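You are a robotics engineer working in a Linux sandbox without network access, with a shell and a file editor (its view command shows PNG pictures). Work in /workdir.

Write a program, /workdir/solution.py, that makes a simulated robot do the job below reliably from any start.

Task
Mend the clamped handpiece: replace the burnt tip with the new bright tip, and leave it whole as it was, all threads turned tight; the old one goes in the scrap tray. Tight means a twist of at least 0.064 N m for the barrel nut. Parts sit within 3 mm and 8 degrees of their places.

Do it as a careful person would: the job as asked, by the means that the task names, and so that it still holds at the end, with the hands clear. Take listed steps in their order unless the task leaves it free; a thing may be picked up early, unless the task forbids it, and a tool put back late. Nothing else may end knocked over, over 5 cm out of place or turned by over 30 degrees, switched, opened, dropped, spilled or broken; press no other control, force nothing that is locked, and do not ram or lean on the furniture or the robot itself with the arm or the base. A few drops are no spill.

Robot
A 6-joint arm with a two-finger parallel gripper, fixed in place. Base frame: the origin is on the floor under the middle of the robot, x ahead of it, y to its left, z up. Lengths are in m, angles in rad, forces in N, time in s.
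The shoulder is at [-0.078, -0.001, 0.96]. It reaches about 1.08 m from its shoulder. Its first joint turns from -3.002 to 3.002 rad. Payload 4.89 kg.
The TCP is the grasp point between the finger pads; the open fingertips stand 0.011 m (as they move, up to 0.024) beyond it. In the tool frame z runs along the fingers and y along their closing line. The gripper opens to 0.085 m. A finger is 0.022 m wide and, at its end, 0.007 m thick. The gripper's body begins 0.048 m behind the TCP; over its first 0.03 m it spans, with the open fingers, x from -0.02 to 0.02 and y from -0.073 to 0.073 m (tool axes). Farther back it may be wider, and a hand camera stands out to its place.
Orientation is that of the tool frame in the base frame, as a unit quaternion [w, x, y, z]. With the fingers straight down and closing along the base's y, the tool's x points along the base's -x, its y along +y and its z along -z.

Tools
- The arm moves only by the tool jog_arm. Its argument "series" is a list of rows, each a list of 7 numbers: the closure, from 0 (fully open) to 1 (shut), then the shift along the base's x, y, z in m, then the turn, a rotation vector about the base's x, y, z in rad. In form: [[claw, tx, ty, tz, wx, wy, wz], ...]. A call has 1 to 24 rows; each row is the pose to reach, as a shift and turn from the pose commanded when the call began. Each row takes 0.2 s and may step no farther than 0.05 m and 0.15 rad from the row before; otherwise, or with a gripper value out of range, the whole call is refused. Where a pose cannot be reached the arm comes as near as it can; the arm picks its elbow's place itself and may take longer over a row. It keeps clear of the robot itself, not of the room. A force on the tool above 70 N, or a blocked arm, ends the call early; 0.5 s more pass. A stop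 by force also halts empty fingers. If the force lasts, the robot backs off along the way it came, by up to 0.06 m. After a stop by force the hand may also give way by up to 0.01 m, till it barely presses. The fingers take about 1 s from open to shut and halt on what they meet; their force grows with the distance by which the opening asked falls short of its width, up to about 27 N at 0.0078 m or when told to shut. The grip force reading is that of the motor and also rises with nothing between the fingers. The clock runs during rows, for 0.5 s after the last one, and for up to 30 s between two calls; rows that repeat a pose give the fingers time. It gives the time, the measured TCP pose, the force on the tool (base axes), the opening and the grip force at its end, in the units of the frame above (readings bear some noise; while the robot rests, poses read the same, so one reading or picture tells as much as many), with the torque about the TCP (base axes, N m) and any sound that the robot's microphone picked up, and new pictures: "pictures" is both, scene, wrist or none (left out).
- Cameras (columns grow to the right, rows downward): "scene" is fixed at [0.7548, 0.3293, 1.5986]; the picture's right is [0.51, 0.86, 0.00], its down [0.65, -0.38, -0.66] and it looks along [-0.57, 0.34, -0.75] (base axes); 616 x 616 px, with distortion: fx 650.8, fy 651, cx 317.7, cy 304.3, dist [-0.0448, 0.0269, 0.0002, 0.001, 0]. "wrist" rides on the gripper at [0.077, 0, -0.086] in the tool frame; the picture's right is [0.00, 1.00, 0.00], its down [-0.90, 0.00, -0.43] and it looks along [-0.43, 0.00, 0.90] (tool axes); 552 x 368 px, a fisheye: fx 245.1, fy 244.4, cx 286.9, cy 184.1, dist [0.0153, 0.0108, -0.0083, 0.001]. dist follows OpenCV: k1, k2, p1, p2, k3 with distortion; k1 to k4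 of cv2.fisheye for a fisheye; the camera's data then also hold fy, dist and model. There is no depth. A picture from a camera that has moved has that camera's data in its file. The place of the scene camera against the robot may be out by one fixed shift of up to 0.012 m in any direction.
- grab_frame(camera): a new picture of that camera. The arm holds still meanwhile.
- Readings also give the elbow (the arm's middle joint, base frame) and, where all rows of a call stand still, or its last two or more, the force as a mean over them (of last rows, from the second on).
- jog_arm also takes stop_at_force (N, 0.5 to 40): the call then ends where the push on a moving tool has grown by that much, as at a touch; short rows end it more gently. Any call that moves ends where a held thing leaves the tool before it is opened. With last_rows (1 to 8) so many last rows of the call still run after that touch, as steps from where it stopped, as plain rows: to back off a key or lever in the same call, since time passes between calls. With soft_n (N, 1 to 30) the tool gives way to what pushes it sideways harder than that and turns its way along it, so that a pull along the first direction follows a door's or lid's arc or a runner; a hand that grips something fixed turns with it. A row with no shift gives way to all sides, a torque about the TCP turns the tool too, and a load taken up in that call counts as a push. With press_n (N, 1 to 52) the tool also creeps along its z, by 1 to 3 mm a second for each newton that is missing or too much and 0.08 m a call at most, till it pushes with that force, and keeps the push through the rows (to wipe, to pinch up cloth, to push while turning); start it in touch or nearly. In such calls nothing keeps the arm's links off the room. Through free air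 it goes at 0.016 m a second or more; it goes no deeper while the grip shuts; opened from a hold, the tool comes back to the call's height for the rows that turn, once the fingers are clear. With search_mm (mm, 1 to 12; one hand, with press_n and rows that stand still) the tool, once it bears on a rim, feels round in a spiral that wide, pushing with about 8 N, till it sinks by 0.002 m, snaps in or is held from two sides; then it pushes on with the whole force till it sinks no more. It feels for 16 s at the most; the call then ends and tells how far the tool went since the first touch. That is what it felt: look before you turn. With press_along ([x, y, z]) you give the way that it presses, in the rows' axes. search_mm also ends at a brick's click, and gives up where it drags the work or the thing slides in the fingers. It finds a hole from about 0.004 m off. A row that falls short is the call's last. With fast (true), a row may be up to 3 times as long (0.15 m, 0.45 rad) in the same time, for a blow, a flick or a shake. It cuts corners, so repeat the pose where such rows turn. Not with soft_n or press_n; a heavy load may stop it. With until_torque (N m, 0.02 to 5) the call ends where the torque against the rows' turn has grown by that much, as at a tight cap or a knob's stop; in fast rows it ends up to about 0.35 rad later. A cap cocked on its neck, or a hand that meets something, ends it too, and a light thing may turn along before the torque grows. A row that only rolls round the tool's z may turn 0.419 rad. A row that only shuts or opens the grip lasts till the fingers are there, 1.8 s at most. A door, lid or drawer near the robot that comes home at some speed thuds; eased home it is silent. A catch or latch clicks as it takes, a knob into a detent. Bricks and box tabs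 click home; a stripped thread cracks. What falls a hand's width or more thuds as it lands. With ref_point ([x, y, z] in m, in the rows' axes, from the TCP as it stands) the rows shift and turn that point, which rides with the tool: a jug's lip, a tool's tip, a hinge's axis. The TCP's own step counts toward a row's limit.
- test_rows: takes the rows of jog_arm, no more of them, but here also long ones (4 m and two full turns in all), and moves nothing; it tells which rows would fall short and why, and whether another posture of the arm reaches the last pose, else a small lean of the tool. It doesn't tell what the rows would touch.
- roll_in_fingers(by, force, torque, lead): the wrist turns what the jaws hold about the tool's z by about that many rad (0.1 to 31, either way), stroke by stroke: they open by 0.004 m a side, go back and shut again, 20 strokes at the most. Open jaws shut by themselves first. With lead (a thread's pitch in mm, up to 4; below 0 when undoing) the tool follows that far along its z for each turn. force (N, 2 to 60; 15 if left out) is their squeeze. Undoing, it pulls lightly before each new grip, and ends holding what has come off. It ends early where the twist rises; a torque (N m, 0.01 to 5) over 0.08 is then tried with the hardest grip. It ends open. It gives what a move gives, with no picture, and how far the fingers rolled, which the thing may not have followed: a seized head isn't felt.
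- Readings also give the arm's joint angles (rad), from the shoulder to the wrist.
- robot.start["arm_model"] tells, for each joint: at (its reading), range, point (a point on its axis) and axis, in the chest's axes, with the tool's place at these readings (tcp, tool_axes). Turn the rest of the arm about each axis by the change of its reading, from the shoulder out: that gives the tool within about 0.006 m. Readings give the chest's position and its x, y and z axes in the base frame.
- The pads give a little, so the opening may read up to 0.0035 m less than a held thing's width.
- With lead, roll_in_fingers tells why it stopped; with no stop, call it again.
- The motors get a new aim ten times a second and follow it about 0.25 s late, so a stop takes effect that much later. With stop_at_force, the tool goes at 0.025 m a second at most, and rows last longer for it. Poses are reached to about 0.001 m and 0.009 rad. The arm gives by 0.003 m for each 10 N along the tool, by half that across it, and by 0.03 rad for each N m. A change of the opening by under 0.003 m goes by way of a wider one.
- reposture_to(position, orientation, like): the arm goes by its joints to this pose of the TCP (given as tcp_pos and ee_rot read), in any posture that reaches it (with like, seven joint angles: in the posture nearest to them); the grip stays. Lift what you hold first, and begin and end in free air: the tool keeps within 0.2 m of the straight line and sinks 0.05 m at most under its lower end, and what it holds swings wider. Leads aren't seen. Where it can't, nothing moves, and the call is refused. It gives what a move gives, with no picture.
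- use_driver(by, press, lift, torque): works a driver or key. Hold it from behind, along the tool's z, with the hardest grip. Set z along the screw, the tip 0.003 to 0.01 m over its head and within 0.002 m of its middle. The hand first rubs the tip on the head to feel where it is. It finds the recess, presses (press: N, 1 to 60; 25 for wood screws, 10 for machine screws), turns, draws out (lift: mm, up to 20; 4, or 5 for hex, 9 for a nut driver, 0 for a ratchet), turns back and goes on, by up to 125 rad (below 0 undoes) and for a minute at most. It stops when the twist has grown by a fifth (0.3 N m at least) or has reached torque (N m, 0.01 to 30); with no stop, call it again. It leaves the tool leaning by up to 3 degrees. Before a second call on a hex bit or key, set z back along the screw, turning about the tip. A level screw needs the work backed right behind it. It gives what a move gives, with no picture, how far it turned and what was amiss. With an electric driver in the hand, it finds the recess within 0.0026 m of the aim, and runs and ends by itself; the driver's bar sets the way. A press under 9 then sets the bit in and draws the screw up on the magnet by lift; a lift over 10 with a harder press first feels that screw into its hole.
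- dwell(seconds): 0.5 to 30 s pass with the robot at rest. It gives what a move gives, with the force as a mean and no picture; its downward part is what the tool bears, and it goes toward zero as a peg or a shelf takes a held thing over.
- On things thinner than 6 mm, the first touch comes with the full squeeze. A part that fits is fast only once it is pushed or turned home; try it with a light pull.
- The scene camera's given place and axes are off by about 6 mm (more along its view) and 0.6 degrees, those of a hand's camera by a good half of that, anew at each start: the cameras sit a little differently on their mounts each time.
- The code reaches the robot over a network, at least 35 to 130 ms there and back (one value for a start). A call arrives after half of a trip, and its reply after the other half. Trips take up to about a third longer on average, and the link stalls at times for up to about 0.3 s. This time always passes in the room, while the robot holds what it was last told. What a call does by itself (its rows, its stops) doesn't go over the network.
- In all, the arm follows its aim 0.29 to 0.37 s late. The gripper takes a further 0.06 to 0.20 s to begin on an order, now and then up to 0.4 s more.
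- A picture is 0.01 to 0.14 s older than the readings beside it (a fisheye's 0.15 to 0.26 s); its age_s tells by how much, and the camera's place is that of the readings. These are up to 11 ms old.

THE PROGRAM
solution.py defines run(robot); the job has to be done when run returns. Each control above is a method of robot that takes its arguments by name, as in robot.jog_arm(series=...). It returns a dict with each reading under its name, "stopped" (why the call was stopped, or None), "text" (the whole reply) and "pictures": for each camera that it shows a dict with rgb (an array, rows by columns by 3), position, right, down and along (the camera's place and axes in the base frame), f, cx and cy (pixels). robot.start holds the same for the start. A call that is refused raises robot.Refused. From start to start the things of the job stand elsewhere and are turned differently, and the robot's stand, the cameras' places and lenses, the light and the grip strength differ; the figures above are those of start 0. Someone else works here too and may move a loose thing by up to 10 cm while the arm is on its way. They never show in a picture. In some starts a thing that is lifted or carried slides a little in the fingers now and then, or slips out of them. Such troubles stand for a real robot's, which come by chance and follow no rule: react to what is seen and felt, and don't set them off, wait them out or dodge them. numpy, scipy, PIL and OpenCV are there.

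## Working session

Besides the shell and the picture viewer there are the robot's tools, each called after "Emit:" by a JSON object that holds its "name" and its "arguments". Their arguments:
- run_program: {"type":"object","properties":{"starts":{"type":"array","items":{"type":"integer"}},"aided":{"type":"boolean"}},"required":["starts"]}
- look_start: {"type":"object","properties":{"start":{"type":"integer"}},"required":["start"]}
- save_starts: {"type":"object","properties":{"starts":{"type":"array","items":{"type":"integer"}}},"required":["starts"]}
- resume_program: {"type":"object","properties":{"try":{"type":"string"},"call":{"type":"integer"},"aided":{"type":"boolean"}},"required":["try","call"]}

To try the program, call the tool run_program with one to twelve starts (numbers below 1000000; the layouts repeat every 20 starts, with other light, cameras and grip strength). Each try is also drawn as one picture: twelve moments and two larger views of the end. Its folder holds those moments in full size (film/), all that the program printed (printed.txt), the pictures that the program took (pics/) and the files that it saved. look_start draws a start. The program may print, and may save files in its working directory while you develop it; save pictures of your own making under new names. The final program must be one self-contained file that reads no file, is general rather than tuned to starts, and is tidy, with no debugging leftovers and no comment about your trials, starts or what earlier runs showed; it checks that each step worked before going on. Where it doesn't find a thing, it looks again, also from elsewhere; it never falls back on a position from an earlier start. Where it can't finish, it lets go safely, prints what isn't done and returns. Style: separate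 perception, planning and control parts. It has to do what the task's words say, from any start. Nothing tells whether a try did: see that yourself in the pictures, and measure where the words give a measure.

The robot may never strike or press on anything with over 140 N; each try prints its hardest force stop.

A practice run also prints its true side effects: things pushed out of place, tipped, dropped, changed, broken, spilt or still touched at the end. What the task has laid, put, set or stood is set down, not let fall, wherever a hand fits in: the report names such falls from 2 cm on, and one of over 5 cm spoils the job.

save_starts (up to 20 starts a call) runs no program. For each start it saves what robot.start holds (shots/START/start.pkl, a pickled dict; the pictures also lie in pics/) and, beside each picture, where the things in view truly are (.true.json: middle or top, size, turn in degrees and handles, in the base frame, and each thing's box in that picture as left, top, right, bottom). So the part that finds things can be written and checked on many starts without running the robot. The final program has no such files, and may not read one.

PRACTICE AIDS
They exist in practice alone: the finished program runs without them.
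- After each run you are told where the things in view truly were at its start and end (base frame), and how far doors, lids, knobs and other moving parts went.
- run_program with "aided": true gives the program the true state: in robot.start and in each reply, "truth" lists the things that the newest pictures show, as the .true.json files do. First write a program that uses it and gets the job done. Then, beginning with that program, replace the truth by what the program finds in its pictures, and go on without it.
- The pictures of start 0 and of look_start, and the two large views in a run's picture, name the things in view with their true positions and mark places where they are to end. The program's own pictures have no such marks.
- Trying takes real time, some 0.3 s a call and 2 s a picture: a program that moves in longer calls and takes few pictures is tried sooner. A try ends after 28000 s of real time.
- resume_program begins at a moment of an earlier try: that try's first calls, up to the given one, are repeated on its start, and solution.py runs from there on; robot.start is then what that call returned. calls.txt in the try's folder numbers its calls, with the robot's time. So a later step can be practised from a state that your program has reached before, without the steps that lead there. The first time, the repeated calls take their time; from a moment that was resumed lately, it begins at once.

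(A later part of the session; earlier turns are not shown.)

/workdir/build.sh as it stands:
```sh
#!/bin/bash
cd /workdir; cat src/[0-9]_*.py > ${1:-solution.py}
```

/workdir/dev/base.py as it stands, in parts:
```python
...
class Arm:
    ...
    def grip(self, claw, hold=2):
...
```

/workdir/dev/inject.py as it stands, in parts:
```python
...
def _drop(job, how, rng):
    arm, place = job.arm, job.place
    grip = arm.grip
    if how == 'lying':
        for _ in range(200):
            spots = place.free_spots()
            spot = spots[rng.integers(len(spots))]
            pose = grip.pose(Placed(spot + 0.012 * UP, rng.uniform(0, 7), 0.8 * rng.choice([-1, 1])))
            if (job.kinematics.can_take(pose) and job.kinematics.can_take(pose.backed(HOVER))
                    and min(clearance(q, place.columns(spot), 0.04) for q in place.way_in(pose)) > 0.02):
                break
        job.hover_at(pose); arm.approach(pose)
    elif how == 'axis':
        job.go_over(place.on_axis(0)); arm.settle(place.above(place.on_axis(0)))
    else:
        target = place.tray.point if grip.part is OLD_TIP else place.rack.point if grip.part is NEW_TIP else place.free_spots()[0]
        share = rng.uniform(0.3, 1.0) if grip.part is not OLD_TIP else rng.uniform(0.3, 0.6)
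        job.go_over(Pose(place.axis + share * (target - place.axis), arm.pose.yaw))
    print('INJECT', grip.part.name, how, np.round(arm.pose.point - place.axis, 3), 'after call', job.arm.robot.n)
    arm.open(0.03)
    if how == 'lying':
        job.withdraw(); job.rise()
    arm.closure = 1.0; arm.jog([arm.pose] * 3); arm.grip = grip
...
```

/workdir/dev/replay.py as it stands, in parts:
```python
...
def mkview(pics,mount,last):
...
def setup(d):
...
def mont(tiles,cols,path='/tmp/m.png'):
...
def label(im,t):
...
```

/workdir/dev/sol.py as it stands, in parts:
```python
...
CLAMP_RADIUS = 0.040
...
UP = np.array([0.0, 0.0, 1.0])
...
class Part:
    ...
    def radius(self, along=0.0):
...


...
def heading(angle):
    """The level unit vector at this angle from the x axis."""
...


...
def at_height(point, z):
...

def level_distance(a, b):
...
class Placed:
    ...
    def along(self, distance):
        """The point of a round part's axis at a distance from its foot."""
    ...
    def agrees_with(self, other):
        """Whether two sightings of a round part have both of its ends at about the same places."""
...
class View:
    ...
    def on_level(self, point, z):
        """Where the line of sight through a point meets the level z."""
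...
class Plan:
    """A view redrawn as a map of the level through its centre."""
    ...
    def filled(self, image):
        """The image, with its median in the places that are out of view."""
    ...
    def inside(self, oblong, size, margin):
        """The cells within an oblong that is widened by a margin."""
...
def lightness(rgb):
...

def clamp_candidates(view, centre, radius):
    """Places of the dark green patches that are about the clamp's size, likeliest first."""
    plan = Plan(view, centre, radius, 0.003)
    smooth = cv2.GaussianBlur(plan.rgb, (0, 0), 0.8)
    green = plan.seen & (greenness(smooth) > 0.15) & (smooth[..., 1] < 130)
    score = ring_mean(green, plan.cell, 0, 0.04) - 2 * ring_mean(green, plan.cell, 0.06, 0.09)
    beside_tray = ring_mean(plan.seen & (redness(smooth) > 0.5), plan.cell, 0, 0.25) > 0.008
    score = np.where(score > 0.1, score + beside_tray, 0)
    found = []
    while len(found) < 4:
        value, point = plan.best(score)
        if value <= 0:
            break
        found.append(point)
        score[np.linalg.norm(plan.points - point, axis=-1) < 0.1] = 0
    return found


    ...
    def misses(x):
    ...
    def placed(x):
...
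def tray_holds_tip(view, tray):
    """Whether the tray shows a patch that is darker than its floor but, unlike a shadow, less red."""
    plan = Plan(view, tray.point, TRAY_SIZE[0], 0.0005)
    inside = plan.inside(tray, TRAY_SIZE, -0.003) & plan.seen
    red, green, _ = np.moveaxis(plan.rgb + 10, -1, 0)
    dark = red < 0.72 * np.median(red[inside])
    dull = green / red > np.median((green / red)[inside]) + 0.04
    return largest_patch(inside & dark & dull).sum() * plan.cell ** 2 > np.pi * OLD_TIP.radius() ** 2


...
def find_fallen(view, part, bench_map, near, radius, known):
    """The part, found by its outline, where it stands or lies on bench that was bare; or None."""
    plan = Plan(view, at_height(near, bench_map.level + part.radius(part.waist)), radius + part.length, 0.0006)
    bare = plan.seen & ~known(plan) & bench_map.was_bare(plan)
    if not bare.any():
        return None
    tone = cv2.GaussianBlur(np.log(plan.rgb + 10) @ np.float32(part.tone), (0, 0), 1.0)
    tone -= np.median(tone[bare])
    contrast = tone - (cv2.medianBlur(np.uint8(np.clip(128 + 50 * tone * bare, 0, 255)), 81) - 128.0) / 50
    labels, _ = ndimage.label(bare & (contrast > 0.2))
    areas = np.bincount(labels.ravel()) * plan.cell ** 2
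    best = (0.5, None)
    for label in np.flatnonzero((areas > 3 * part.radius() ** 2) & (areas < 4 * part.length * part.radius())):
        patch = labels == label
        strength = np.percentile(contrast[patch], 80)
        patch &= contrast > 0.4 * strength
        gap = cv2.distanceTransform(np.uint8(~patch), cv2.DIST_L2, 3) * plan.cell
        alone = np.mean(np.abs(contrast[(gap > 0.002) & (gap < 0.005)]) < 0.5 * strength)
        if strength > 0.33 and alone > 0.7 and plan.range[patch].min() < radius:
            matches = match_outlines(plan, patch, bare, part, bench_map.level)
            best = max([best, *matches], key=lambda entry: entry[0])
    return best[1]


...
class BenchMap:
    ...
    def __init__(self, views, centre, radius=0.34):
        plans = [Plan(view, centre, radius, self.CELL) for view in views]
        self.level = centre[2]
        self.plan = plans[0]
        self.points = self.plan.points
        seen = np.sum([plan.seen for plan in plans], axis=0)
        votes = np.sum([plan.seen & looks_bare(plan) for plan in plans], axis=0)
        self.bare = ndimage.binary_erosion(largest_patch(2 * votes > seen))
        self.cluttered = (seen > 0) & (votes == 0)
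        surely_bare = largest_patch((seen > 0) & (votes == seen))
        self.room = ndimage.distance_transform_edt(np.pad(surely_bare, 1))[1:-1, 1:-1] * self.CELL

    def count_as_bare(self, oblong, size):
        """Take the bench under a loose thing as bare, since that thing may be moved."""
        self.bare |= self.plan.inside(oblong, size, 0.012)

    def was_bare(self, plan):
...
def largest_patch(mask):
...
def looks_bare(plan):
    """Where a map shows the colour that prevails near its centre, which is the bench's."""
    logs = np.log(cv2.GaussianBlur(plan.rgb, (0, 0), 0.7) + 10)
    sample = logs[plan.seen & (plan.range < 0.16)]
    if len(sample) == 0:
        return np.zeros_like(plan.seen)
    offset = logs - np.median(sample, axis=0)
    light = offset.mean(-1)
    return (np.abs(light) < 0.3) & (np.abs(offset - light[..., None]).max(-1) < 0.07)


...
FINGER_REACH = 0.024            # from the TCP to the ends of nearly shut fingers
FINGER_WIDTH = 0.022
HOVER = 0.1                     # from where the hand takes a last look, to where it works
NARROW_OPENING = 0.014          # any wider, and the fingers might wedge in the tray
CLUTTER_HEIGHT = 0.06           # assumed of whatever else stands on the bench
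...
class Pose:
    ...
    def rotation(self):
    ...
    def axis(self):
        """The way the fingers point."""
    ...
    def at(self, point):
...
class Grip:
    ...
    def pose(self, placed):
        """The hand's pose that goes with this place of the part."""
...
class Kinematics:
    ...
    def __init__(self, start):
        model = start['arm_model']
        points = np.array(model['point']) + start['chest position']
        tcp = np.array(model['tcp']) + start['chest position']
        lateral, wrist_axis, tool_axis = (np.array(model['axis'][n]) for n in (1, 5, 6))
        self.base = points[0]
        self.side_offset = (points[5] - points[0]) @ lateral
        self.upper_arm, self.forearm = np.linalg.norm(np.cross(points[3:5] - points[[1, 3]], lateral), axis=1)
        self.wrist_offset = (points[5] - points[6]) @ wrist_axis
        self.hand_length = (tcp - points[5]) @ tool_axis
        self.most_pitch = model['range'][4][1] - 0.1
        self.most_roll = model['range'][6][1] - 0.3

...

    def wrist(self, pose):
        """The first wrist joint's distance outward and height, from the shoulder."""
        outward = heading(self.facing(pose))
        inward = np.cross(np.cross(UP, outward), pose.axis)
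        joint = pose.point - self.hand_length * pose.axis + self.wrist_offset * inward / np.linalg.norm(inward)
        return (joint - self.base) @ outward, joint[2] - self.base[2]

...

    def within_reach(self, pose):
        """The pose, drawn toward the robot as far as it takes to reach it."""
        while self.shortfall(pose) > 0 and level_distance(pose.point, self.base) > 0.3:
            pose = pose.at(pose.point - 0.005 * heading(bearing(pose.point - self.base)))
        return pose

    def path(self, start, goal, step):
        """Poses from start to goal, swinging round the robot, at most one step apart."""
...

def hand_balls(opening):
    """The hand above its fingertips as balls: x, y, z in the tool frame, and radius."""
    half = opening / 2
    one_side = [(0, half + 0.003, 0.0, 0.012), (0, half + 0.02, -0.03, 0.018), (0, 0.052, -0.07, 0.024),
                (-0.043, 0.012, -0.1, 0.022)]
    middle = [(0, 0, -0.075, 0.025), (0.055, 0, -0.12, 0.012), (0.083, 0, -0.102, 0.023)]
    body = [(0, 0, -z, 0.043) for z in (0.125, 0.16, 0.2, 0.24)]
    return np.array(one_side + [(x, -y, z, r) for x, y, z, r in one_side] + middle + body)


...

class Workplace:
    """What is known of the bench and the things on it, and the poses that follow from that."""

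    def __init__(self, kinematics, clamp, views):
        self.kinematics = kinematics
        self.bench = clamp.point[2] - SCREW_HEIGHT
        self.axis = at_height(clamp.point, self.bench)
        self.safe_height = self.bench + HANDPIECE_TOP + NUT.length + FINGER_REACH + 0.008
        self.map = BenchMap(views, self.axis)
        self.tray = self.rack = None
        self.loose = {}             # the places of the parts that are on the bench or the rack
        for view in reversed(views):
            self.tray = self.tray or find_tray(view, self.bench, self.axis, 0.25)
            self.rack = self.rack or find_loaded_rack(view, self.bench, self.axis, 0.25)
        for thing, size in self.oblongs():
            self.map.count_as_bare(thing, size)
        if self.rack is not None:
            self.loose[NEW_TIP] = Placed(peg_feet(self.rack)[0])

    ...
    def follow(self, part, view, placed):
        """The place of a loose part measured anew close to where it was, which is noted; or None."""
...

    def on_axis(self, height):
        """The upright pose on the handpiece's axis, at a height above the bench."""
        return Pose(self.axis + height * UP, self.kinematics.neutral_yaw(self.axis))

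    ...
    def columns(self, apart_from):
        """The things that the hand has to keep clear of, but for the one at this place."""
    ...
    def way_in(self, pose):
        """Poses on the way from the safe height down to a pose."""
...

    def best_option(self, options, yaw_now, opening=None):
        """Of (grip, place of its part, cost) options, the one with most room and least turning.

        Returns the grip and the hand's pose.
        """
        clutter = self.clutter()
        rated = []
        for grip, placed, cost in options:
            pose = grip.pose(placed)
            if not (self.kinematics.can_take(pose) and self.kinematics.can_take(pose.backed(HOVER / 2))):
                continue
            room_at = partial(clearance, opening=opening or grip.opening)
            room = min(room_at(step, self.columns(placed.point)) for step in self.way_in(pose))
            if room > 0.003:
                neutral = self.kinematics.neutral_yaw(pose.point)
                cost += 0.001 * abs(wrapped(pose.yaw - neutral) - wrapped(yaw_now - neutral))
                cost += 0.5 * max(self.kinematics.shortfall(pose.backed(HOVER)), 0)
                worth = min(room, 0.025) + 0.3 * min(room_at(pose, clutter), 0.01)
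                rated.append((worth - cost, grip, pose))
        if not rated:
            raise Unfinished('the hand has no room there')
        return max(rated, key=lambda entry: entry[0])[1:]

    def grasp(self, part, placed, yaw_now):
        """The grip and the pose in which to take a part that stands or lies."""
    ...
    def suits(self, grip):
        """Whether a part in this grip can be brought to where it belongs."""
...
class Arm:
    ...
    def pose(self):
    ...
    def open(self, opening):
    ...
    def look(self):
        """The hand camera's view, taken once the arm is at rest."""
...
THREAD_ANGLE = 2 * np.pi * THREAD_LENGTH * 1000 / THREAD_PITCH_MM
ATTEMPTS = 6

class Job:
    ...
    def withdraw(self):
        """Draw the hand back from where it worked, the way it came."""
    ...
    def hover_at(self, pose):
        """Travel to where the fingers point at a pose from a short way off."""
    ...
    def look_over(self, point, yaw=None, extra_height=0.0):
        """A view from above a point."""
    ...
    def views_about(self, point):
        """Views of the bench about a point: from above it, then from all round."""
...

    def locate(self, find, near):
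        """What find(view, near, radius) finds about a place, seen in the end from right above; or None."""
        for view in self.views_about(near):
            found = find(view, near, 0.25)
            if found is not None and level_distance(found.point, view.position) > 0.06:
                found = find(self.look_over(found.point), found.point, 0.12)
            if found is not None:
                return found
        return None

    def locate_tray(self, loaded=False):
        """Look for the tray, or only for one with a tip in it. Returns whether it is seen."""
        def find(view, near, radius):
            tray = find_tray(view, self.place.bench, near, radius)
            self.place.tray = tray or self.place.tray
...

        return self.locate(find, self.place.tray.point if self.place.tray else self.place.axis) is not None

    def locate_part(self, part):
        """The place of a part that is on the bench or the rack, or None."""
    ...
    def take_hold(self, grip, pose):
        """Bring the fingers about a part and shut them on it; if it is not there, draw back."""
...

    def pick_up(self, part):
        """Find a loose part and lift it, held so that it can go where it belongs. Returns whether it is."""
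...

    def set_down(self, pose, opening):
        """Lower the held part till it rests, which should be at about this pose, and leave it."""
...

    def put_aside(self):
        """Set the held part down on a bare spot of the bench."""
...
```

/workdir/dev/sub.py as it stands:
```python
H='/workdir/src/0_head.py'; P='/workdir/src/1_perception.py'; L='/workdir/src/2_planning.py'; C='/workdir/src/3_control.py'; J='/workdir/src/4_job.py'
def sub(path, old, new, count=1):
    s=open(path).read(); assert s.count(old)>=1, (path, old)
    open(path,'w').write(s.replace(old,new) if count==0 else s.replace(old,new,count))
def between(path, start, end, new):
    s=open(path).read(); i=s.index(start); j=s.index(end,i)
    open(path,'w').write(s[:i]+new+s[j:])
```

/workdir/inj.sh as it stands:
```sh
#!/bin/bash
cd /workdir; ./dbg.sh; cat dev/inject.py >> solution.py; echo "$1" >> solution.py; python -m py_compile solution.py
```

```bash
cd /workdir && python - <<'E'
import sys; sys.path.insert(0,'dev')
from sub import *
sub(P,"np.median((green / red)[inside]) + 0.04","np.median((green / red)[inside]) + 0.09")
import pickle,numpy as np
np.set_printoptions(precision=3,suppress=True)
st=pickle.load(open('shots/20/start.pkl','rb'))
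m=st['arm_model']
for k in m: print(k, np.array(m[k]))
print(st['chest position'],st['elbow'],st['tcp_pos'])
E
cat dev/t_plan.py; grep -n -B3 -A3 -i "stopped.*force\|78" runs/025_start21/trace.txt | grep -i "force" | head -5
```

```text
at [ 0.88  -0.131  0.     1.491  1.36   1.571  0.88 ]
range [[-2.967  2.967]
 [-1.658  1.955]
 [ 0.     0.   ]
 [ 0.035  2.862]
 [-1.152  4.765]
 [-2.967  2.967]
 [-3.054  3.054]]
point [[ 0.06   0.     0.   ]
 [-0.046  0.088  0.   ]
 [-0.046  0.088  0.   ]
 [ 0.019 -0.038  0.421]
 [ 0.264  0.257  0.503]
 [ 0.166  0.338  0.503]
 [ 0.229  0.415  0.403]]
axis [[ 0.     0.     1.   ]
 [-0.771  0.637  0.   ]
 [ 0.     0.     0.   ]
 [-0.771  0.637  0.   ]
 [ 0.771 -0.637  0.   ]
 [-0.637 -0.771  0.   ]
 [ 0.     0.    -1.   ]]
slides [False False False False False False False]
tcp [0.229 0.415 0.261]
tool_axes [[-1.  0.  0.]
 [ 0.  1.  0.]
 [ 0.  0. -1.]]
[0.0002, 0.0001, 0.9602] [0.0187, -0.0398, 1.3809] [0.2294, 0.4153, 1.2211]
import sys,pickle,json,time,numpy as np
sys.path.insert(0,'dev')
from sol import *
np.set_printoptions(precision=3,suppress=True,linewidth=200)
rng=np.random.default_rng(0)
for s in range(20,40):
    st=pickle.load(open(f'shots/{s}/start.pkl','rb'))
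    T={t['name']:t for t in json.load(open(f'shots/{s}/pics/000_scene.true.json'))['things']}
    K=Kinematics(st); axis=at_height(T['barrel nut']['centre'],0.76)
    W=Workplace.__new__(Workplace); W.kinematics=K; W.bench=0.76; W.axis=axis
    W.safe_height=W.bench + HANDPIECE_TOP + NUT.length + FINGER_REACH + 0.008
    W.tray=Placed(at_height(T['scrap']['top'],0.777),np.radians(T['scrap']['yaw']+90)); W.rack=None
    tip=Placed(at_height(T['bright tip']['centre'],0.769)); W.loose={NEW_TIP:tip}
    W.clutter=lambda: np.zeros((0,4))
    n=K.neutral_yaw(axis); out=[f"{s} r{level_distance(axis,K.base):.2f} short {K.shortfall(W.on_axis(W.safe_height-0.76))*1000:.0f}"]
    def room(p,op,at): return min(clearance(q,W.columns(at),op) for q in W.way_in(p))*1000
    t0=time.time()
    try:
        g,p=W.grasp(NEW_TIP,tip,n); out.append(f"tip turn {wrapped(p.yaw-n):.1f} room {room(p,g.opening,tip.point):.0f}")
    except Unfinished: out.append('TIP FAIL')
    for g in (Grip(OLD_TIP),Grip(OLD_TIP,1.2),Grip(OLD_TIP,-.95)):
        try:
            p=W.tray_pose(g,n); out.append(f"tray lean {np.linalg.norm(p.lean):.2f} skew {wrapped(p.yaw-W.tray.yaw,np.pi):.1f} room {room(p,0.014,W.tray.point):.0f} hs {K.shortfall(p.backed(HOVER))*1000:.0f}")
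        except Unfinished: out.append('TRAY FAIL')
    for g in (Grip(NUT,1.2),Grip(NEW_TIP,1.2)):
        try:
            p=W.seat_pose(g); out.append(f"seat turn {wrapped(p.yaw-n):.1f}")
        except Unfinished: out.append('SEAT FAIL')
    t1=time.time()-t0
    res={'ok':[],'rev':0,'fail':[]}
    for k in range(30):
        d=rng.uniform(0.05,0.2); pt=axis+d*heading(rng.uniform(0,7))
        part=(NUT,NEW_TIP)[k%2]; W.loose={}
        pl=Placed(at_height(pt,0.76+part.radius()),rng.uniform(0,7),part.lying_tilt)
        if min(level_distance(pl.along(a),axis) for a in (0,0.02,0.04))<0.045: continue
        try:
            g,p=W.grasp(part,pl,n); res['rev']+=not W.suits(g); res['ok'].append(g.angle)
        except Unfinished: res['fail'].append(round(level_distance(pl.along(part.waist),axis),3))
    print(' | '.join(out),f'{t1:.1f}s',[sum(np.isclose(res['ok'],a)) for a in CROSS_ANGLES],res['rev'],res['fail'])
43-43 take_nut_off>put_aside>set_down {'stop_at_force': 4} t242.7 p[0.7175, 0.1268, 0.7937] F[-0.1, -0.4, -0.6] w0.0172 j7 -2.737 g41.9 
44:44 take_nut_off>put_aside>set_down>feel_down {'stop_at_force': 2.5} t245.8 p[0.7171, 0.1266, 0.7895] F[0.8, -0.4, 0.3] w0.0172 j7 -2.738 g41.7 stopped in row 12: the force on the tool changed by as much as was asked; the commanded pose now lies on the row's line, as far along as the tool got
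46:46 take_nut_off>put_aside>set_down>feel_down {'stop_at_force': 2.5} t248.2 p[0.7175, 0.127, 0.7896] F[-0.3, -0.4, -0.2] w0.0172 j7 -2.737 g41.8 stopped in row 3: the force on the tool changed by as much as was asked; the commanded pose now lies on the row's line, as far along as the tool got
58-58 scrap_old_tip>grip_on_axis>take_hold>approach {'stop_at_force': 8} t271.1 p[0.5712, 0.1904, 0.9446] F[0.7, 0.2, 0.5] w0.0283 j7 -0.003 g0.0 
61-61 scrap_old_tip>grip_on_axis>take_hold>approach>settle {'stop_at_force': 10} t273.7 p[0.5699, 0.1892, 0.946] F[0.9, 0.9, 0.7] w0.0283 j7 -0.002 g0.1 
```

```bash
cd /workdir && python - <<'E'
import sys; sys.path.insert(0,'dev')
from sub import *
between(L,"    def wrist(self, pose):","    def within_reach(",'''    def inward(self, pose):
        """The second wrist joint's axis; it is the shorter, the nearer the wrist is to locking."""
        return np.cross(heading(self.facing(pose) + np.pi / 2), pose.axis)

    def wrist_point(self, pose):
        """Where the axes of the first two wrist joints meet."""
        inward = self.inward(pose)
        return pose.point - self.hand_length * pose.axis + self.wrist_offset * inward / np.linalg.norm(inward)

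    def wrist(self, pose):
        """The first wrist joint's distance outward and height, from the shoulder."""
        offset = self.wrist_point(pose) - self.base
        return offset @ heading(self.facing(pose)), offset[2]

    def forearm_pitch(self, pose):
        """The forearm's angle from the upright."""
        span = np.hypot(*self.wrist(pose))
        cosine = (span ** 2 + self.forearm ** 2 - self.upper_arm ** 2) / (2 * span * self.forearm)
        return np.arctan2(*self.wrist(pose)) + np.arccos(np.clip(cosine, -1, 1))

    def arm_balls(self, pose):
        """The wrist and the forearm as balls: rows of x, y, z and radius."""
        facing, pitch, wrist = self.facing(pose), self.forearm_pitch(pose), self.wrist_point(pose)
        forearm_end = wrist - self.side_offset * heading(facing + np.pi / 2)
        elbow = forearm_end - self.forearm * (np.sin(pitch) * heading(facing) + np.cos(pitch) * UP)
        centres = np.vstack([np.linspace(pose.point - self.hand_length * pose.axis, wrist, 3),
                             np.linspace(wrist, forearm_end, 4), np.linspace(forearm_end, elbow, 9)])
        return np.column_stack([centres, np.full(len(centres), ARM_RADIUS)])

    def shortfall(self, pose):
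        """How far a pose lies beyond easy reach; negative within it."""
        return np.hypot(*self.wrist(pose)) - (self.upper_arm + self.forearm - 0.012)

    def can_take(self, pose):
        """Whether a pose is within reach and within the ranges of the wrist's joints."""
        sine = np.linalg.norm(self.inward(pose))
        if sine < 0.5 or self.shortfall(pose) > 0:
            return False
        roll = np.arccos(np.clip(pose.rotation.apply([1, 0, 0]) @ self.inward(pose) / sine, -1, 1))
        pitch = self.forearm_pitch(pose) + np.arctan2(pose.axis @ heading(self.facing(pose)), -pose.axis[2])
        return roll < self.most_roll and pitch < self.most_pitch

''')
between(L,"def hand_balls(opening):","class Workplace:",'''def hand_balls(pose, opening):
    """The hand above its fingertips as balls: rows of x, y, z and radius."""
    half = opening / 2
    one_side = [(0, half + 0.003, 0.0, 0.012), (0, half + 0.02, -0.03, 0.018), (0, 0.052, -0.07, 0.024),
                (-0.043, 0.012, -0.1, 0.022)]
    middle = [(0, 0, -0.075, 0.025), (0.055, 0, -0.12, 0.012), (0.083, 0, -0.102, 0.023)]
    body = [(0, 0, -z, 0.043) for z in (0.125, 0.16, 0.2)]
    balls = np.array(one_side + [(x, -y, z, r) for x, y, z, r in one_side] + middle + body)
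    return np.column_stack([pose.point + pose.rotation.apply(balls[:, :3]), balls[:, 3]])


def clearance(balls, columns):
    """The least gap between balls and upright columns, which are rows of x, y, radius and top."""
    beside = np.linalg.norm(balls[:, None, :2] - columns[:, :2], axis=-1) - columns[:, 2]
    above = balls[:, None, 2] - columns[:, 3]
    gaps = np.where(np.maximum(beside, above) > 0, np.hypot(beside.clip(0), above.clip(0)), np.maximum(beside, above))
    return float((gaps - balls[:, 3:]).min(initial=np.inf))


''')
sub(L,"FINGER_WIDTH = 0.022\n","FINGER_WIDTH = 0.022\nARM_RADIUS = 0.055\n")
sub(L,'''    def best_option(self, options, yaw_now, opening=None):''','''    def room(self, pose, columns, opening):
        """The least gap that the hand and the arm leave on their way in to a pose."""
        steps = self.way_in(pose)
        arm = np.vstack([self.kinematics.arm_balls(step) for step in steps])
        hand = np.vstack([hand_balls(step, opening) for step in steps])
        over_clutter = arm[:, 2].min() - ARM_RADIUS - (self.bench + CLUTTER_HEIGHT)
        return min(clearance(arm, columns), clearance(hand, columns), over_clutter)

    def best_option(self, options, yaw_now, opening=None):''')
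sub(L,'''            room_at = partial(clearance, opening=opening or grip.opening)
            room = min(room_at(step, self.columns(placed.point)) for step in self.way_in(pose))
''','''            room = self.room(pose, self.columns(placed.point), opening or grip.opening)
''')
sub(L,'''                worth = min(room, 0.025) + 0.3 * min(room_at(pose, clutter), 0.01)
                rated.append((worth - cost, grip, pose))''','''                cost -= 0.3 * min(clearance(hand_balls(pose, opening or grip.opening), clutter), 0.01)
                rated.append((min(room, 0.025) - cost, grip, pose))''')
sub('dev/t_plan.py',"min(clearance(q,W.columns(at),op) for q in W.way_in(p))*1000","W.room(p,W.columns(at),op)*1000")
sub('dev/inject.py',"min(clearance(q, place.columns(spot), 0.04) for q in place.way_in(pose)) > 0.02","place.room(pose, place.columns(spot), 0.04) > 0.015")
E
./build.sh dev/sol.py; time python dev/t_plan.py
```

```text
20 r0.76 short -79 | tip turn -1.6 room 10 | tray lean 0.30 skew 0.0 room 58 hs -2 | tray lean 0.37 skew -0.5 room 58 hs -15 | tray lean 0.00 skew 0.0 room 52 hs -80 | seat turn 0.0 | seat turn 0.0 0.7s [np.int64(3), np.int64(15), np.int64(2)] 7 [0.177, 0.204, 0.2]
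21 r0.54 short -271 | tip turn 0.3 room 12 | tray lean 0.55 skew 0.0 room 35 hs -478 | tray lean 0.37 skew 0.0 room 35 hs -435 | tray lean 0.62 skew 0.0 room 31 hs -501 | seat turn 0.0 | seat turn 0.0 0.8s [np.int64(2), np.int64(18), np.int64(2)] 4 [0.054, 0.049, 0.069]
22 r0.69 short -149 | tip turn 0.0 room 47 | tray lean 0.55 skew -0.5 room 29 hs 0 | tray lean 0.37 skew -0.5 room 19 hs -42 | tray lean 0.62 skew -0.5 room 36 hs 22 | seat turn 0.0 | seat turn 0.0 0.9s [np.int64(3), np.int64(19), np.int64(4)] 6 []
23 r0.64 short -186 | tip turn 0.0 room 64 | tray lean 0.55 skew 0.5 room 26 hs -156 | tray lean 0.37 skew 0.5 room 21 hs -173 | tray lean 0.62 skew 0.0 room 23 hs -260 | seat turn 0.0 | seat turn 0.0 0.8s [np.int64(1), np.int64(23), np.int64(1)] 3 [0.051, 0.059]
24 r0.66 short -174 | tip turn 0.0 room 31 | tray lean 0.55 skew 0.5 room 21 hs -85 | tray lean 0.37 skew 0.5 room 19 hs -114 | tray lean 0.62 skew 0.5 room 28 hs -70 | seat turn 0.0 | seat turn 0.0 0.8s [np.int64(2), np.int64(17), np.int64(3)] 5 [0.06, 0.066]
25 r0.61 short -217 | tip turn 0.0 room 51 | tray lean 0.55 skew 0.0 room 25 hs -36 | tray lean 0.37 skew -0.5 room 29 hs -85 | tray lean 0.00 skew 0.0 room 19 hs -203 | seat turn 0.0 | seat turn 0.0 1.1s [np.int64(4), np.int64(20), np.int64(4)] 4 [0.065]
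26 r0.56 short -255 | tip turn 1.6 room 21 | tray lean 0.55 skew -0.5 room 27 hs -117 | tray lean 0.37 skew -0.5 room 24 hs -155 | tray lean 0.62 skew -0.5 room 35 hs -97 | seat turn 0.0 | seat turn 0.0 1.1s [np.int64(2), np.int64(21), np.int64(2)] 2 [0.061, 0.057]
27 r0.64 short -187 | tip turn 0.0 room 42 | tray lean 0.55 skew 0.0 room 18 hs -13 | tray lean 0.37 skew -0.5 room 27 hs -45 | tray lean 0.62 skew 0.0 room 26 hs 13 | seat turn 0.0 | seat turn 0.0 1.3s [np.int64(1), np.int64(22), np.int64(1)] 2 [0.048, 0.075, 0.068, 0.074]
28 r0.61 short -216 | tip turn 0.0 room 55 | tray lean 0.55 skew 0.0 room 37 hs -367 | tray lean 0.37 skew 0.0 room 30 hs -330 | tray lean 0.62 skew 0.0 room 36 hs -386 | seat turn 0.0 | seat turn 0.0 1.4s [np.int64(2), np.int64(18), np.int64(3)] 4 [0.056, 0.044, 0.06]
29 r0.69 short -148 | tip turn 0.5 room 15 | tray lean 0.55 skew 0.0 room 27 hs -182 | tray lean 0.37 skew 0.0 room 15 hs -187 | tray lean 0.62 skew 0.0 room 32 hs -179 | seat turn 0.0 | seat turn 0.0 1.0s [np.int64(5), np.int64(15), np.int64(3)] 7 [0.064, 0.215, 0.056]
30 r0.69 short -148 | tip turn -0.3 room 14 | tray lean 0.55 skew 0.0 room 35 hs -375 | tray lean 0.37 skew 0.0 room 27 hs -56 | tray lean 0.62 skew 0.0 room 34 hs -405 | seat turn 0.0 | seat turn 0.0 1.0s [np.int64(2), np.int64(21), np.int64(2)] 3 [0.055, 0.064]
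31 r0.53 short -284 | tip turn 0.0 room 26 | tray lean 0.55 skew 0.0 room 37 hs -123 | tray lean 0.37 skew 0.0 room 28 hs -170 | tray lean 0.62 skew 0.0 room 44 hs -100 | seat turn 0.0 | seat turn 0.0 0.9s [np.int64(1), np.int64(21), np.int64(4)] 3 [0.049, 0.055]
32 r0.72 short -121 | tip turn -0.8 room 27 | tray lean 0.55 skew 0.0 room 23 hs -35 | tray lean 0.37 skew 0.5 room 36 hs 5 | tray lean 0.62 skew 0.0 room 30 hs -25 | seat turn 0.0 | seat turn 0.0 1.0s [np.int64(3), np.int64(18), np.int64(3)] 7 [0.062]
33 r0.75 short -92 | tip turn 0.3 room 29 | tray lean 0.55 skew 0.0 room 54 hs -106 | tray lean 0.37 skew 0.0 room 51 hs -103 | tray lean 0.62 skew 0.0 room 54 hs -107 | seat turn 0.0 | seat turn 0.0 1.3s [np.int64(5), np.int64(16), np.int64(5)] 7 [0.05, 0.058]
34 r0.62 short -205 | tip turn -0.3 room 29 | tray lean 0.55 skew 0.0 room 34 hs -12 | tray lean 0.37 skew -0.5 room 26 hs -106 | tray lean 0.62 skew -0.5 room 26 hs -46 | seat turn 0.0 | seat turn 0.0 0.8s [np.int64(0), np.int64(22), np.int64(3)] 1 [0.054, 0.049, 0.044]
35 r0.76 short -79 | tip turn 0.3 room 19 | tray lean 0.55 skew -0.5 room 74 hs -10 | tray lean 0.37 skew 0.0 room 67 hs 1 | tray lean 0.62 skew -0.5 room 82 hs 8 | seat turn 0.0 | seat turn 0.0 0.9s [np.int64(4), np.int64(14), np.int64(2)] 6 [0.055, 0.068, 0.208, 0.237, 0.158, 0.197, 0.204]
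36 r0.64 short -191 | tip turn 0.0 room 30 | tray lean 0.55 skew 0.0 room 68 hs -75 | tray lean 0.37 skew 0.0 room 63 hs -121 | tray lean 0.62 skew 0.0 room 76 hs -52 | seat turn 0.0 | seat turn 0.0 1.6s [np.int64(0), np.int64(21), np.int64(4)] 2 [0.058, 0.053]
37 r0.75 short -92 | tip turn 0.0 room 27 | tray lean 0.30 skew 0.0 room 15 hs 18 | tray lean 0.00 skew 0.0 room 16 hs -70 | tray lean 0.00 skew 0.0 room 21 hs -67 | seat turn 0.0 | seat turn 0.0 1.4s [np.int64(2), np.int64(18), np.int64(5)] 4 [0.054, 0.058, 0.212]
38 r0.78 short -65 | tip turn 0.0 room 29 | tray lean 0.55 skew 0.0 room 33 hs -376 | tray lean 0.00 skew 0.0 room 23 hs -196 | tray lean 0.62 skew 0.0 room 40 hs -406 | seat turn 0.0 | seat turn 0.0 0.8s [np.int64(3), np.int64(15), np.int64(2)] 6 [0.072, 0.129, 0.233, 0.049, 0.2]
39 r0.70 short -135 | tip turn 0.3 room 32 | tray lean 0.55 skew 0.0 room 46 hs -112 | tray lean 0.37 skew 0.0 room 32 hs -138 | tray lean 0.62 skew 0.0 room 52 hs -99 | seat turn 0.0 | seat turn 0.0 1.0s [np.int64(3), np.int64(19), np.int64(2)] 5 [0.067, 0.062]
real	6m20.635s
user	6m20.515s
sys	0m0.161s
```

```bash
cd /workdir && cat > /tmp/a.py <<'E'
import sys; sys.path.insert(0,'dev')
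from replay import *
tiles=[]
for d in ['runs/025_start20','runs/025_start32','runs/025_start22','runs/022_start26']:
    place,L=setup(d)
    m=place.map
    mount,axis,log=pickle.load(open(d+'/log.pkl','rb'))
    sv=[mkview(p,mount,l) for n,w,p,t,l in log if w.endswith('survey>look')]
    pl=[Plan(v,place.axis,0.34,0.002) for v in sv]
    st=np.array([np.where(p.seen[...,None],p.rgb,np.nan) for p in pl])
    import warnings; warnings.simplefilter('ignore')
    im=np.nan_to_num(np.nanmedian(st,0)).clip(0,255).astype(np.uint8)
    b=im.copy(); b[~m.bare]=b[~m.bare]//2+np.uint8([100,0,100])
    tiles+= [cv2.resize(im,None,fx=1.3,fy=1.3),cv2.resize(b,None,fx=1.3,fy=1.3)]
mont(tiles,4)
E
python /tmp/a.py
```

```text
(no output)
```

View /tmp/m.png

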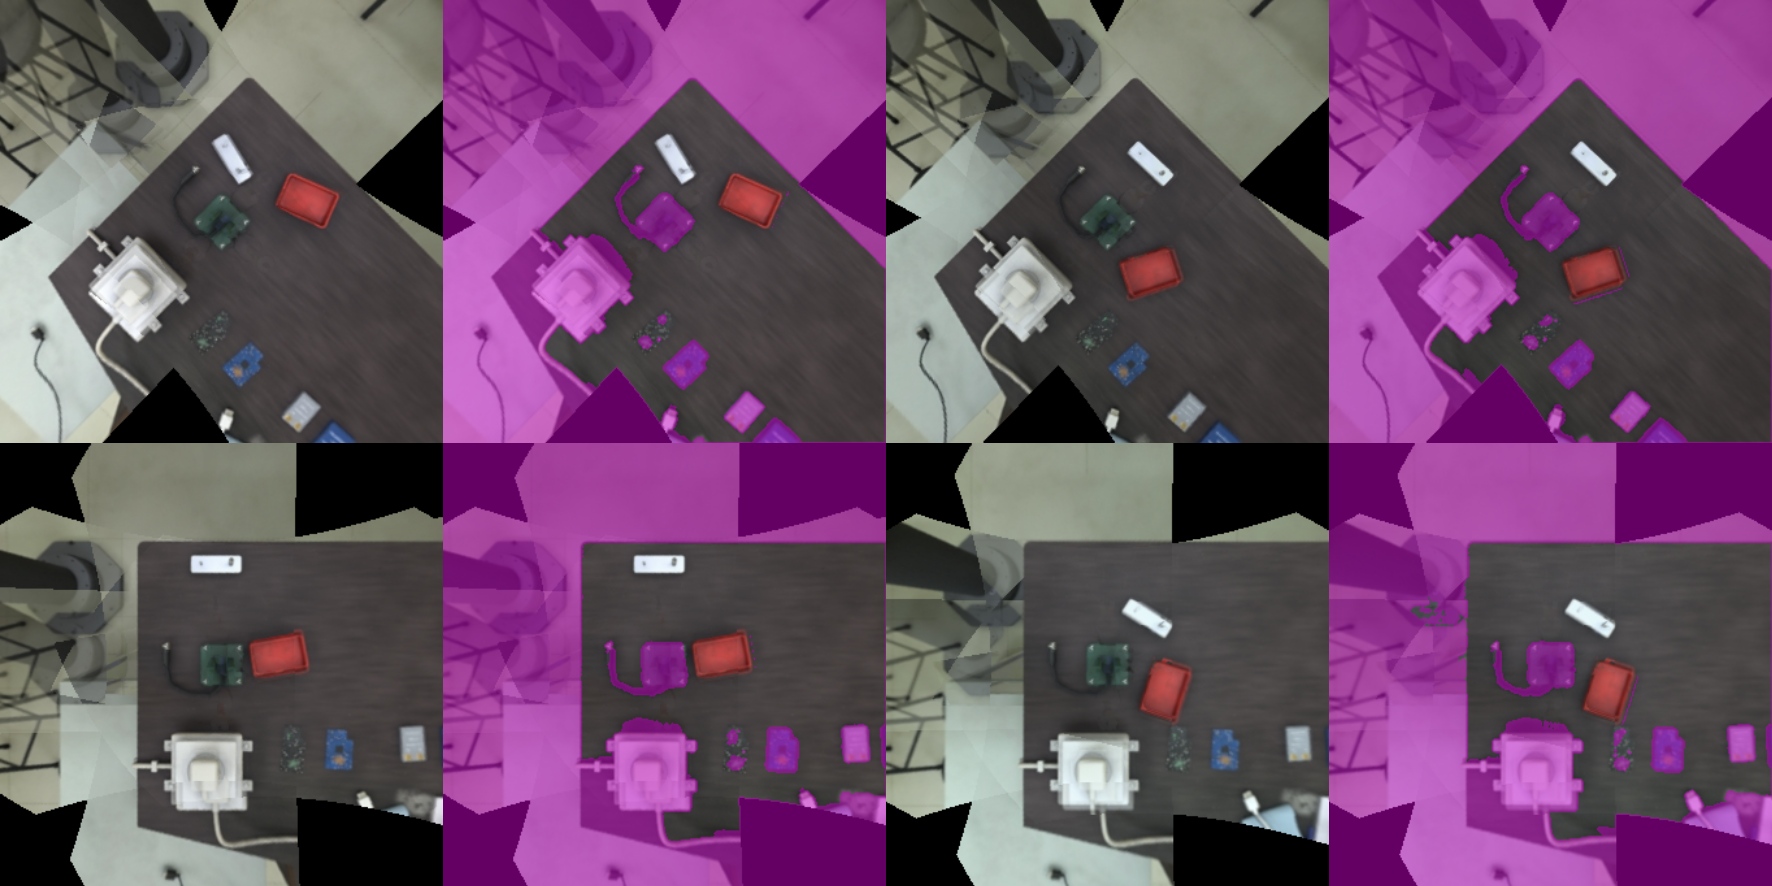

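```bash
cd /workdir && cat > /tmp/a.py <<'E'
import sys; sys.path.insert(0,'dev')
from replay import *
def relief(image, cell):
    level = np.uint8(np.clip(128 + 50 * image, 0, 255))
    return image - (cv2.medianBlur(level, 2 * int(0.024 / cell) + 1) - 128.0) / 50
tiles=[]
for d in sorted(glob.glob('runs/02[35]_start*'))[::2]:
    mount,axis,log=pickle.load(open(d+'/log.pkl','rb'))
    sv=[mkview(p,mount,l) for n,w,p,t,l in log if w.endswith('survey>look')]
    pl=[Plan(v,axis,0.3,0.002) for v in sv]
    R=[]
    for p in pl:
        light=p.filled(lightness(cv2.GaussianBlur(p.rgb,(0,0),0.7))); light-=np.median(light[p.range<0.16])
        R.append(np.where(p.seen,np.abs(relief(light,p.cell)),np.nan))
    import warnings; warnings.simplefilter('ignore')
    r=np.nan_to_num(np.nanmedian(R,0),nan=1)
    im=np.zeros(r.shape+(3,),np.uint8); im[r>0.06]=(0,0,200); im[r>0.09]=(0,200,0); im[r>0.12]=(255,255,0); im[r>0.2]=255
    tiles.append(label(im,d[5:]))
mont(tiles,5)
E
python /tmp/a.py
```

```text
(no output)
```

View /tmp/m.png

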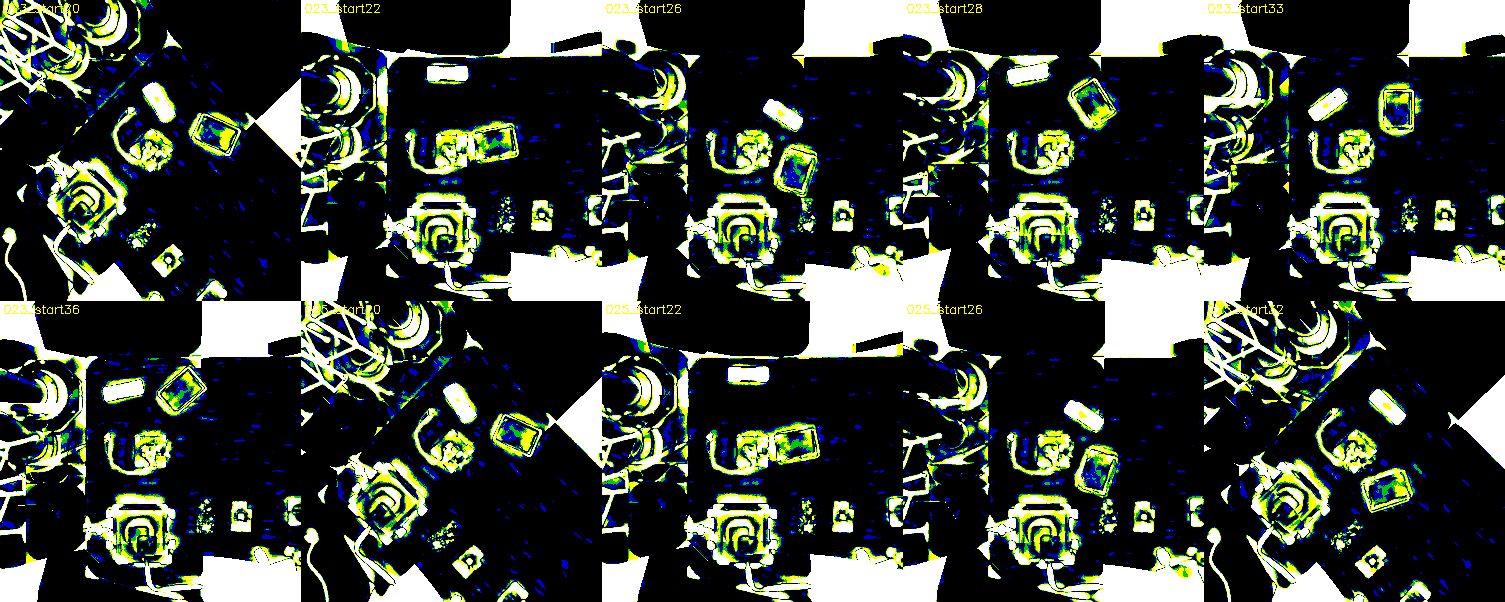

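```bash
cd /workdir && python - <<'E'
import sys; sys.path.insert(0,'dev')
from sub import *
sub(P,'''def clamp_candidates(view''','''def local_median(tone, cell):
    """For each cell of a map of log tones, the median over the few centimetres about it."""
    levels = np.uint8(np.clip(128.5 + 50 * tone, 0, 255))
    return (cv2.medianBlur(levels, 2 * round(0.024 / cell) + 1) - 128.0) / 50


def clamp_candidates(view''')
sub(P,"contrast = tone - (cv2.medianBlur(np.uint8(np.clip(128 + 50 * tone * bare, 0, 255)), 81) - 128.0) / 50","contrast = tone - local_median(tone * bare, plan.cell)")
sub(P,"logs = np.log(cv2.GaussianBlur(plan.rgb, (0, 0), 0.7) + 10)","logs = np.log(cv2.GaussianBlur(plan.rgb, (0, 0), 0.0014 / plan.cell) + 10)")
sub(P,"    return (np.abs(light) < 0.3) & (np.abs(offset - light[..., None]).max(-1) < 0.07)",
"    plain = light < local_median(light, plan.cell) + 0.13\n    return plain & (np.abs(light) < 0.3) & (np.abs(offset - light[..., None]).max(-1) < 0.07)")
sub(P,"self.bare = ndimage.binary_erosion(largest_patch(2 * votes > seen))","self.bare = ndimage.binary_erosion(largest_patch(ndimage.binary_opening(2 * votes > seen, iterations=3)))")
sub(P,'''        self.bare |= self.plan.inside(oblong, size, 0.012)
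''','''        self.bare |= self.plan.inside(oblong, size, 0.012) & (self.plan.range > CLAMP_RADIUS + 0.01)

    def rule_out(self, point):
        """Take it that what shows about a point was there from the start."""
        self.bare &= np.linalg.norm((self.points - point)[..., :2], axis=-1) > 0.012
''')
sub(L,'''        self.loose = {}             # the places of the parts that are on the bench or the rack
''','''        self.loose = {}             # the places of the parts that are on the bench or the rack
        self.misses = []            # the points at which a part was seen but not got
''')
sub(L,'''    def on_axis(self, height):''','''    def note_miss(self, part):
        """Give up a sighting that came to nothing; the second time at one point, for good."""
        point = self.loose.pop(part).along(part.length / 2)
        if any(level_distance(point, earlier) < 0.006 for earlier in self.misses):
            self.map.rule_out(point)
        self.misses.append(point)

    def on_axis(self, height):''')
between(J,"    def locate(self, find, near):","    def locate_tray(",'''    def locate(self, find, near, confirm=False):
        """What find(view, near, radius) finds about a place, or None.

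        What is seen from afar is looked at from above; with confirm, only that sighting counts.
        """
        for view in self.views_about(near):
            found = find(view, near, 0.25)
            if found is not None and level_distance(found.point, view.position) > 0.06:
                found = find(self.look_over(found.point), found.point, 0.12) or (None if confirm else found)
            if found is not None:
                return found
        return None

''')
sub(J,"        return self.locate(find, self.place.tray.point if self.place.tray else self.place.axis) is not None",
"        near = self.place.tray.point if self.place.tray else self.place.axis\n        return self.locate(find, near, confirm=True) is not None")
between(J,"    def pick_up(self, part):","    def set_down(",'''    def take_up(self, part, expected):
        """Lift a loose part, once a close look shows it where it is expected. Returns whether it came."""
        place, arm = self.place, self.arm
        for _ in range(3):
            try:
                grip, pose = place.grasp(part, expected, arm.pose.yaw)
            except Unfinished:
                return False
            arm.open(grip.opening)
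            self.hover_at(pose)
            placed = place.follow(part, arm.look(), expected)
            if placed is None:
                return False
            if placed.agrees_with(expected):
                break
            expected = placed
        else:
            return False
        if not self.take_hold(grip, pose.at(pose.point + placed.along(part.waist) - expected.along(part.waist))):
            return False
        del place.loose[part]
        self.withdraw()
        return True

    def pick_up(self, part):
        """Find a loose part and lift it, held so that it can go where it belongs. Returns whether it is."""
        for _ in range(ATTEMPTS):
            placed = self.locate_part(part)
            if placed is None:
                break
            if not self.take_up(part, placed):
                self.place.note_miss(part)
            elif self.place.suits(self.arm.grip):
                return True
            else:
                self.put_aside()
        return False

''')
sub(J,"ATTEMPTS = 6","ATTEMPTS = 8")
E
./build.sh dev/sol.py; time python dev/t_fall3.py runs/022_* runs/025_*
```

```text
barrel nut standing {'ok': 79, 'MISS': 4, 'BAD': 0, 'FALSE': 2, 'hid': 42} (array([0., 0., 0.]), array([0.9, 1.5, 2. ]))
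barrel nut lying {'ok': 30, 'MISS': 0, 'BAD': 0, 'FALSE': 0, 'hid': 3} (array([59., 61., 65.]), array([1.7, 2.7, 3.1]))
   absent 0 false 0 []
bright tip standing {'ok': 6, 'MISS': 8, 'BAD': 0, 'FALSE': 0, 'hid': 2} (array([53. , 53.5, 68. ]), array([1. , 2.5, 2.6]))
bright tip lying {'ok': 86, 'MISS': 1, 'BAD': 5, 'FALSE': 0, 'hid': 7} (array([69. , 78. , 85.5]), array([1. , 2. , 2.8]))
   absent 137 false 10 [54. 57. 57. 59. 64. 64. 64. 67.]
burnt tip standing {'ok': 74, 'MISS': 3, 'BAD': 2, 'FALSE': 4, 'hid': 13} (array([63., 75., 83.]), array([0.8, 1.4, 1.9]))
burnt tip lying {'ok': 141, 'MISS': 9, 'BAD': 9, 'FALSE': 1, 'hid': 49} (array([53., 65., 75.]), array([1.8, 2.8, 3.4]))
   absent 47 false 5 [41. 42. 45. 51. 57. 64. 64. 64.]
63
real	6m52.013s
user	9m26.776s
sys	2m23.143s
```

View /tmp/m.png

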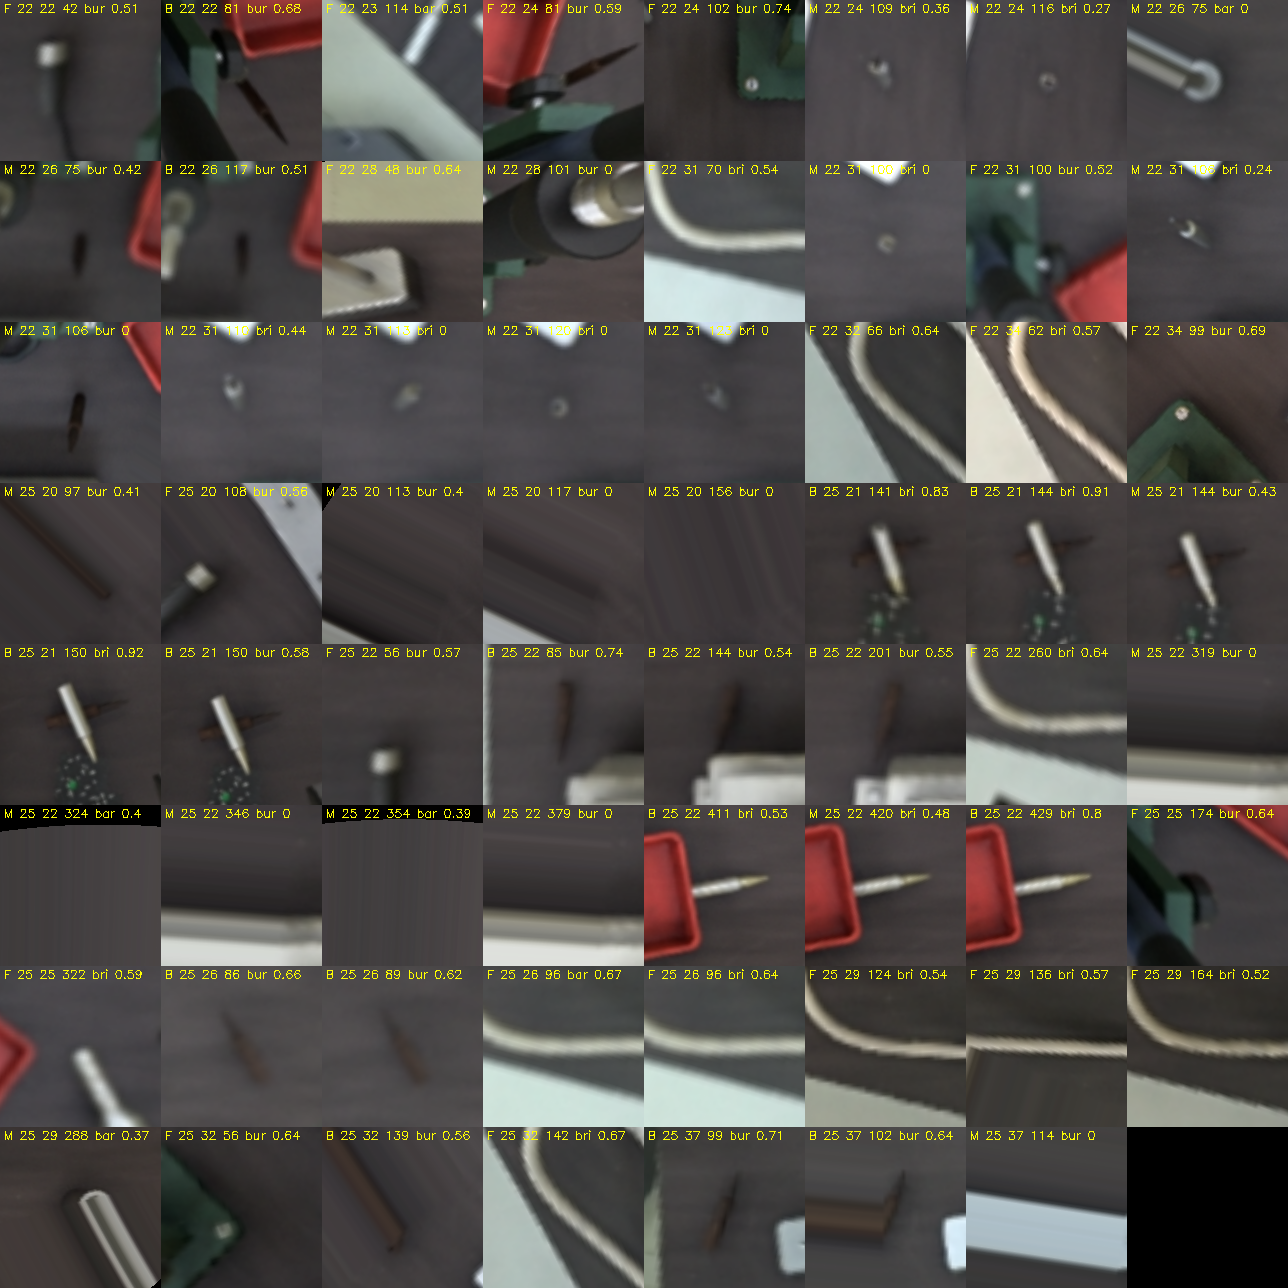

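```bash
cd /workdir && cat > /tmp/a.py <<'E'
import sys; sys.path.insert(0,'dev')
from replay import *
tiles=[]
for d in ['runs/022_start24','runs/022_start31']:
    place,L=setup(d)
    for n,(w,v,T,l) in L.items():
        t=T.get('bright tip')
        if not t or t['tilt']>10 or t['foot_top_z'][0]>0.763: continue
        c=np.array(t['centre']); foot=at_height(c,0.76)
        plan=Plan(v,v.on_level(c,0.763),0.022,0.0002)
        if not plan.seen[110,110]: continue
        im=np.clip(plan.rgb*1.6,0,255).astype(np.uint8)
        tone=lightness(plan.rgb); tone-=np.median(tone)
        for h,col in ((0,(255,0,0)),(0.027,(0,255,0)),(0.042,(0,128,255))):
            p=(v.on_level(foot+h*UP,0.763)-plan.points[0,0])/plan.cell
            cv2.circle(im,(int(p[0]),int(p[1])),2,col,-1)
        tiles.append(label(im,f'{d[-2:]} {n} {w[-14:-5]} {tone.max():.2f}'))
mont(tiles,6)
E
python /tmp/a.py
```

```text
(no output)
```

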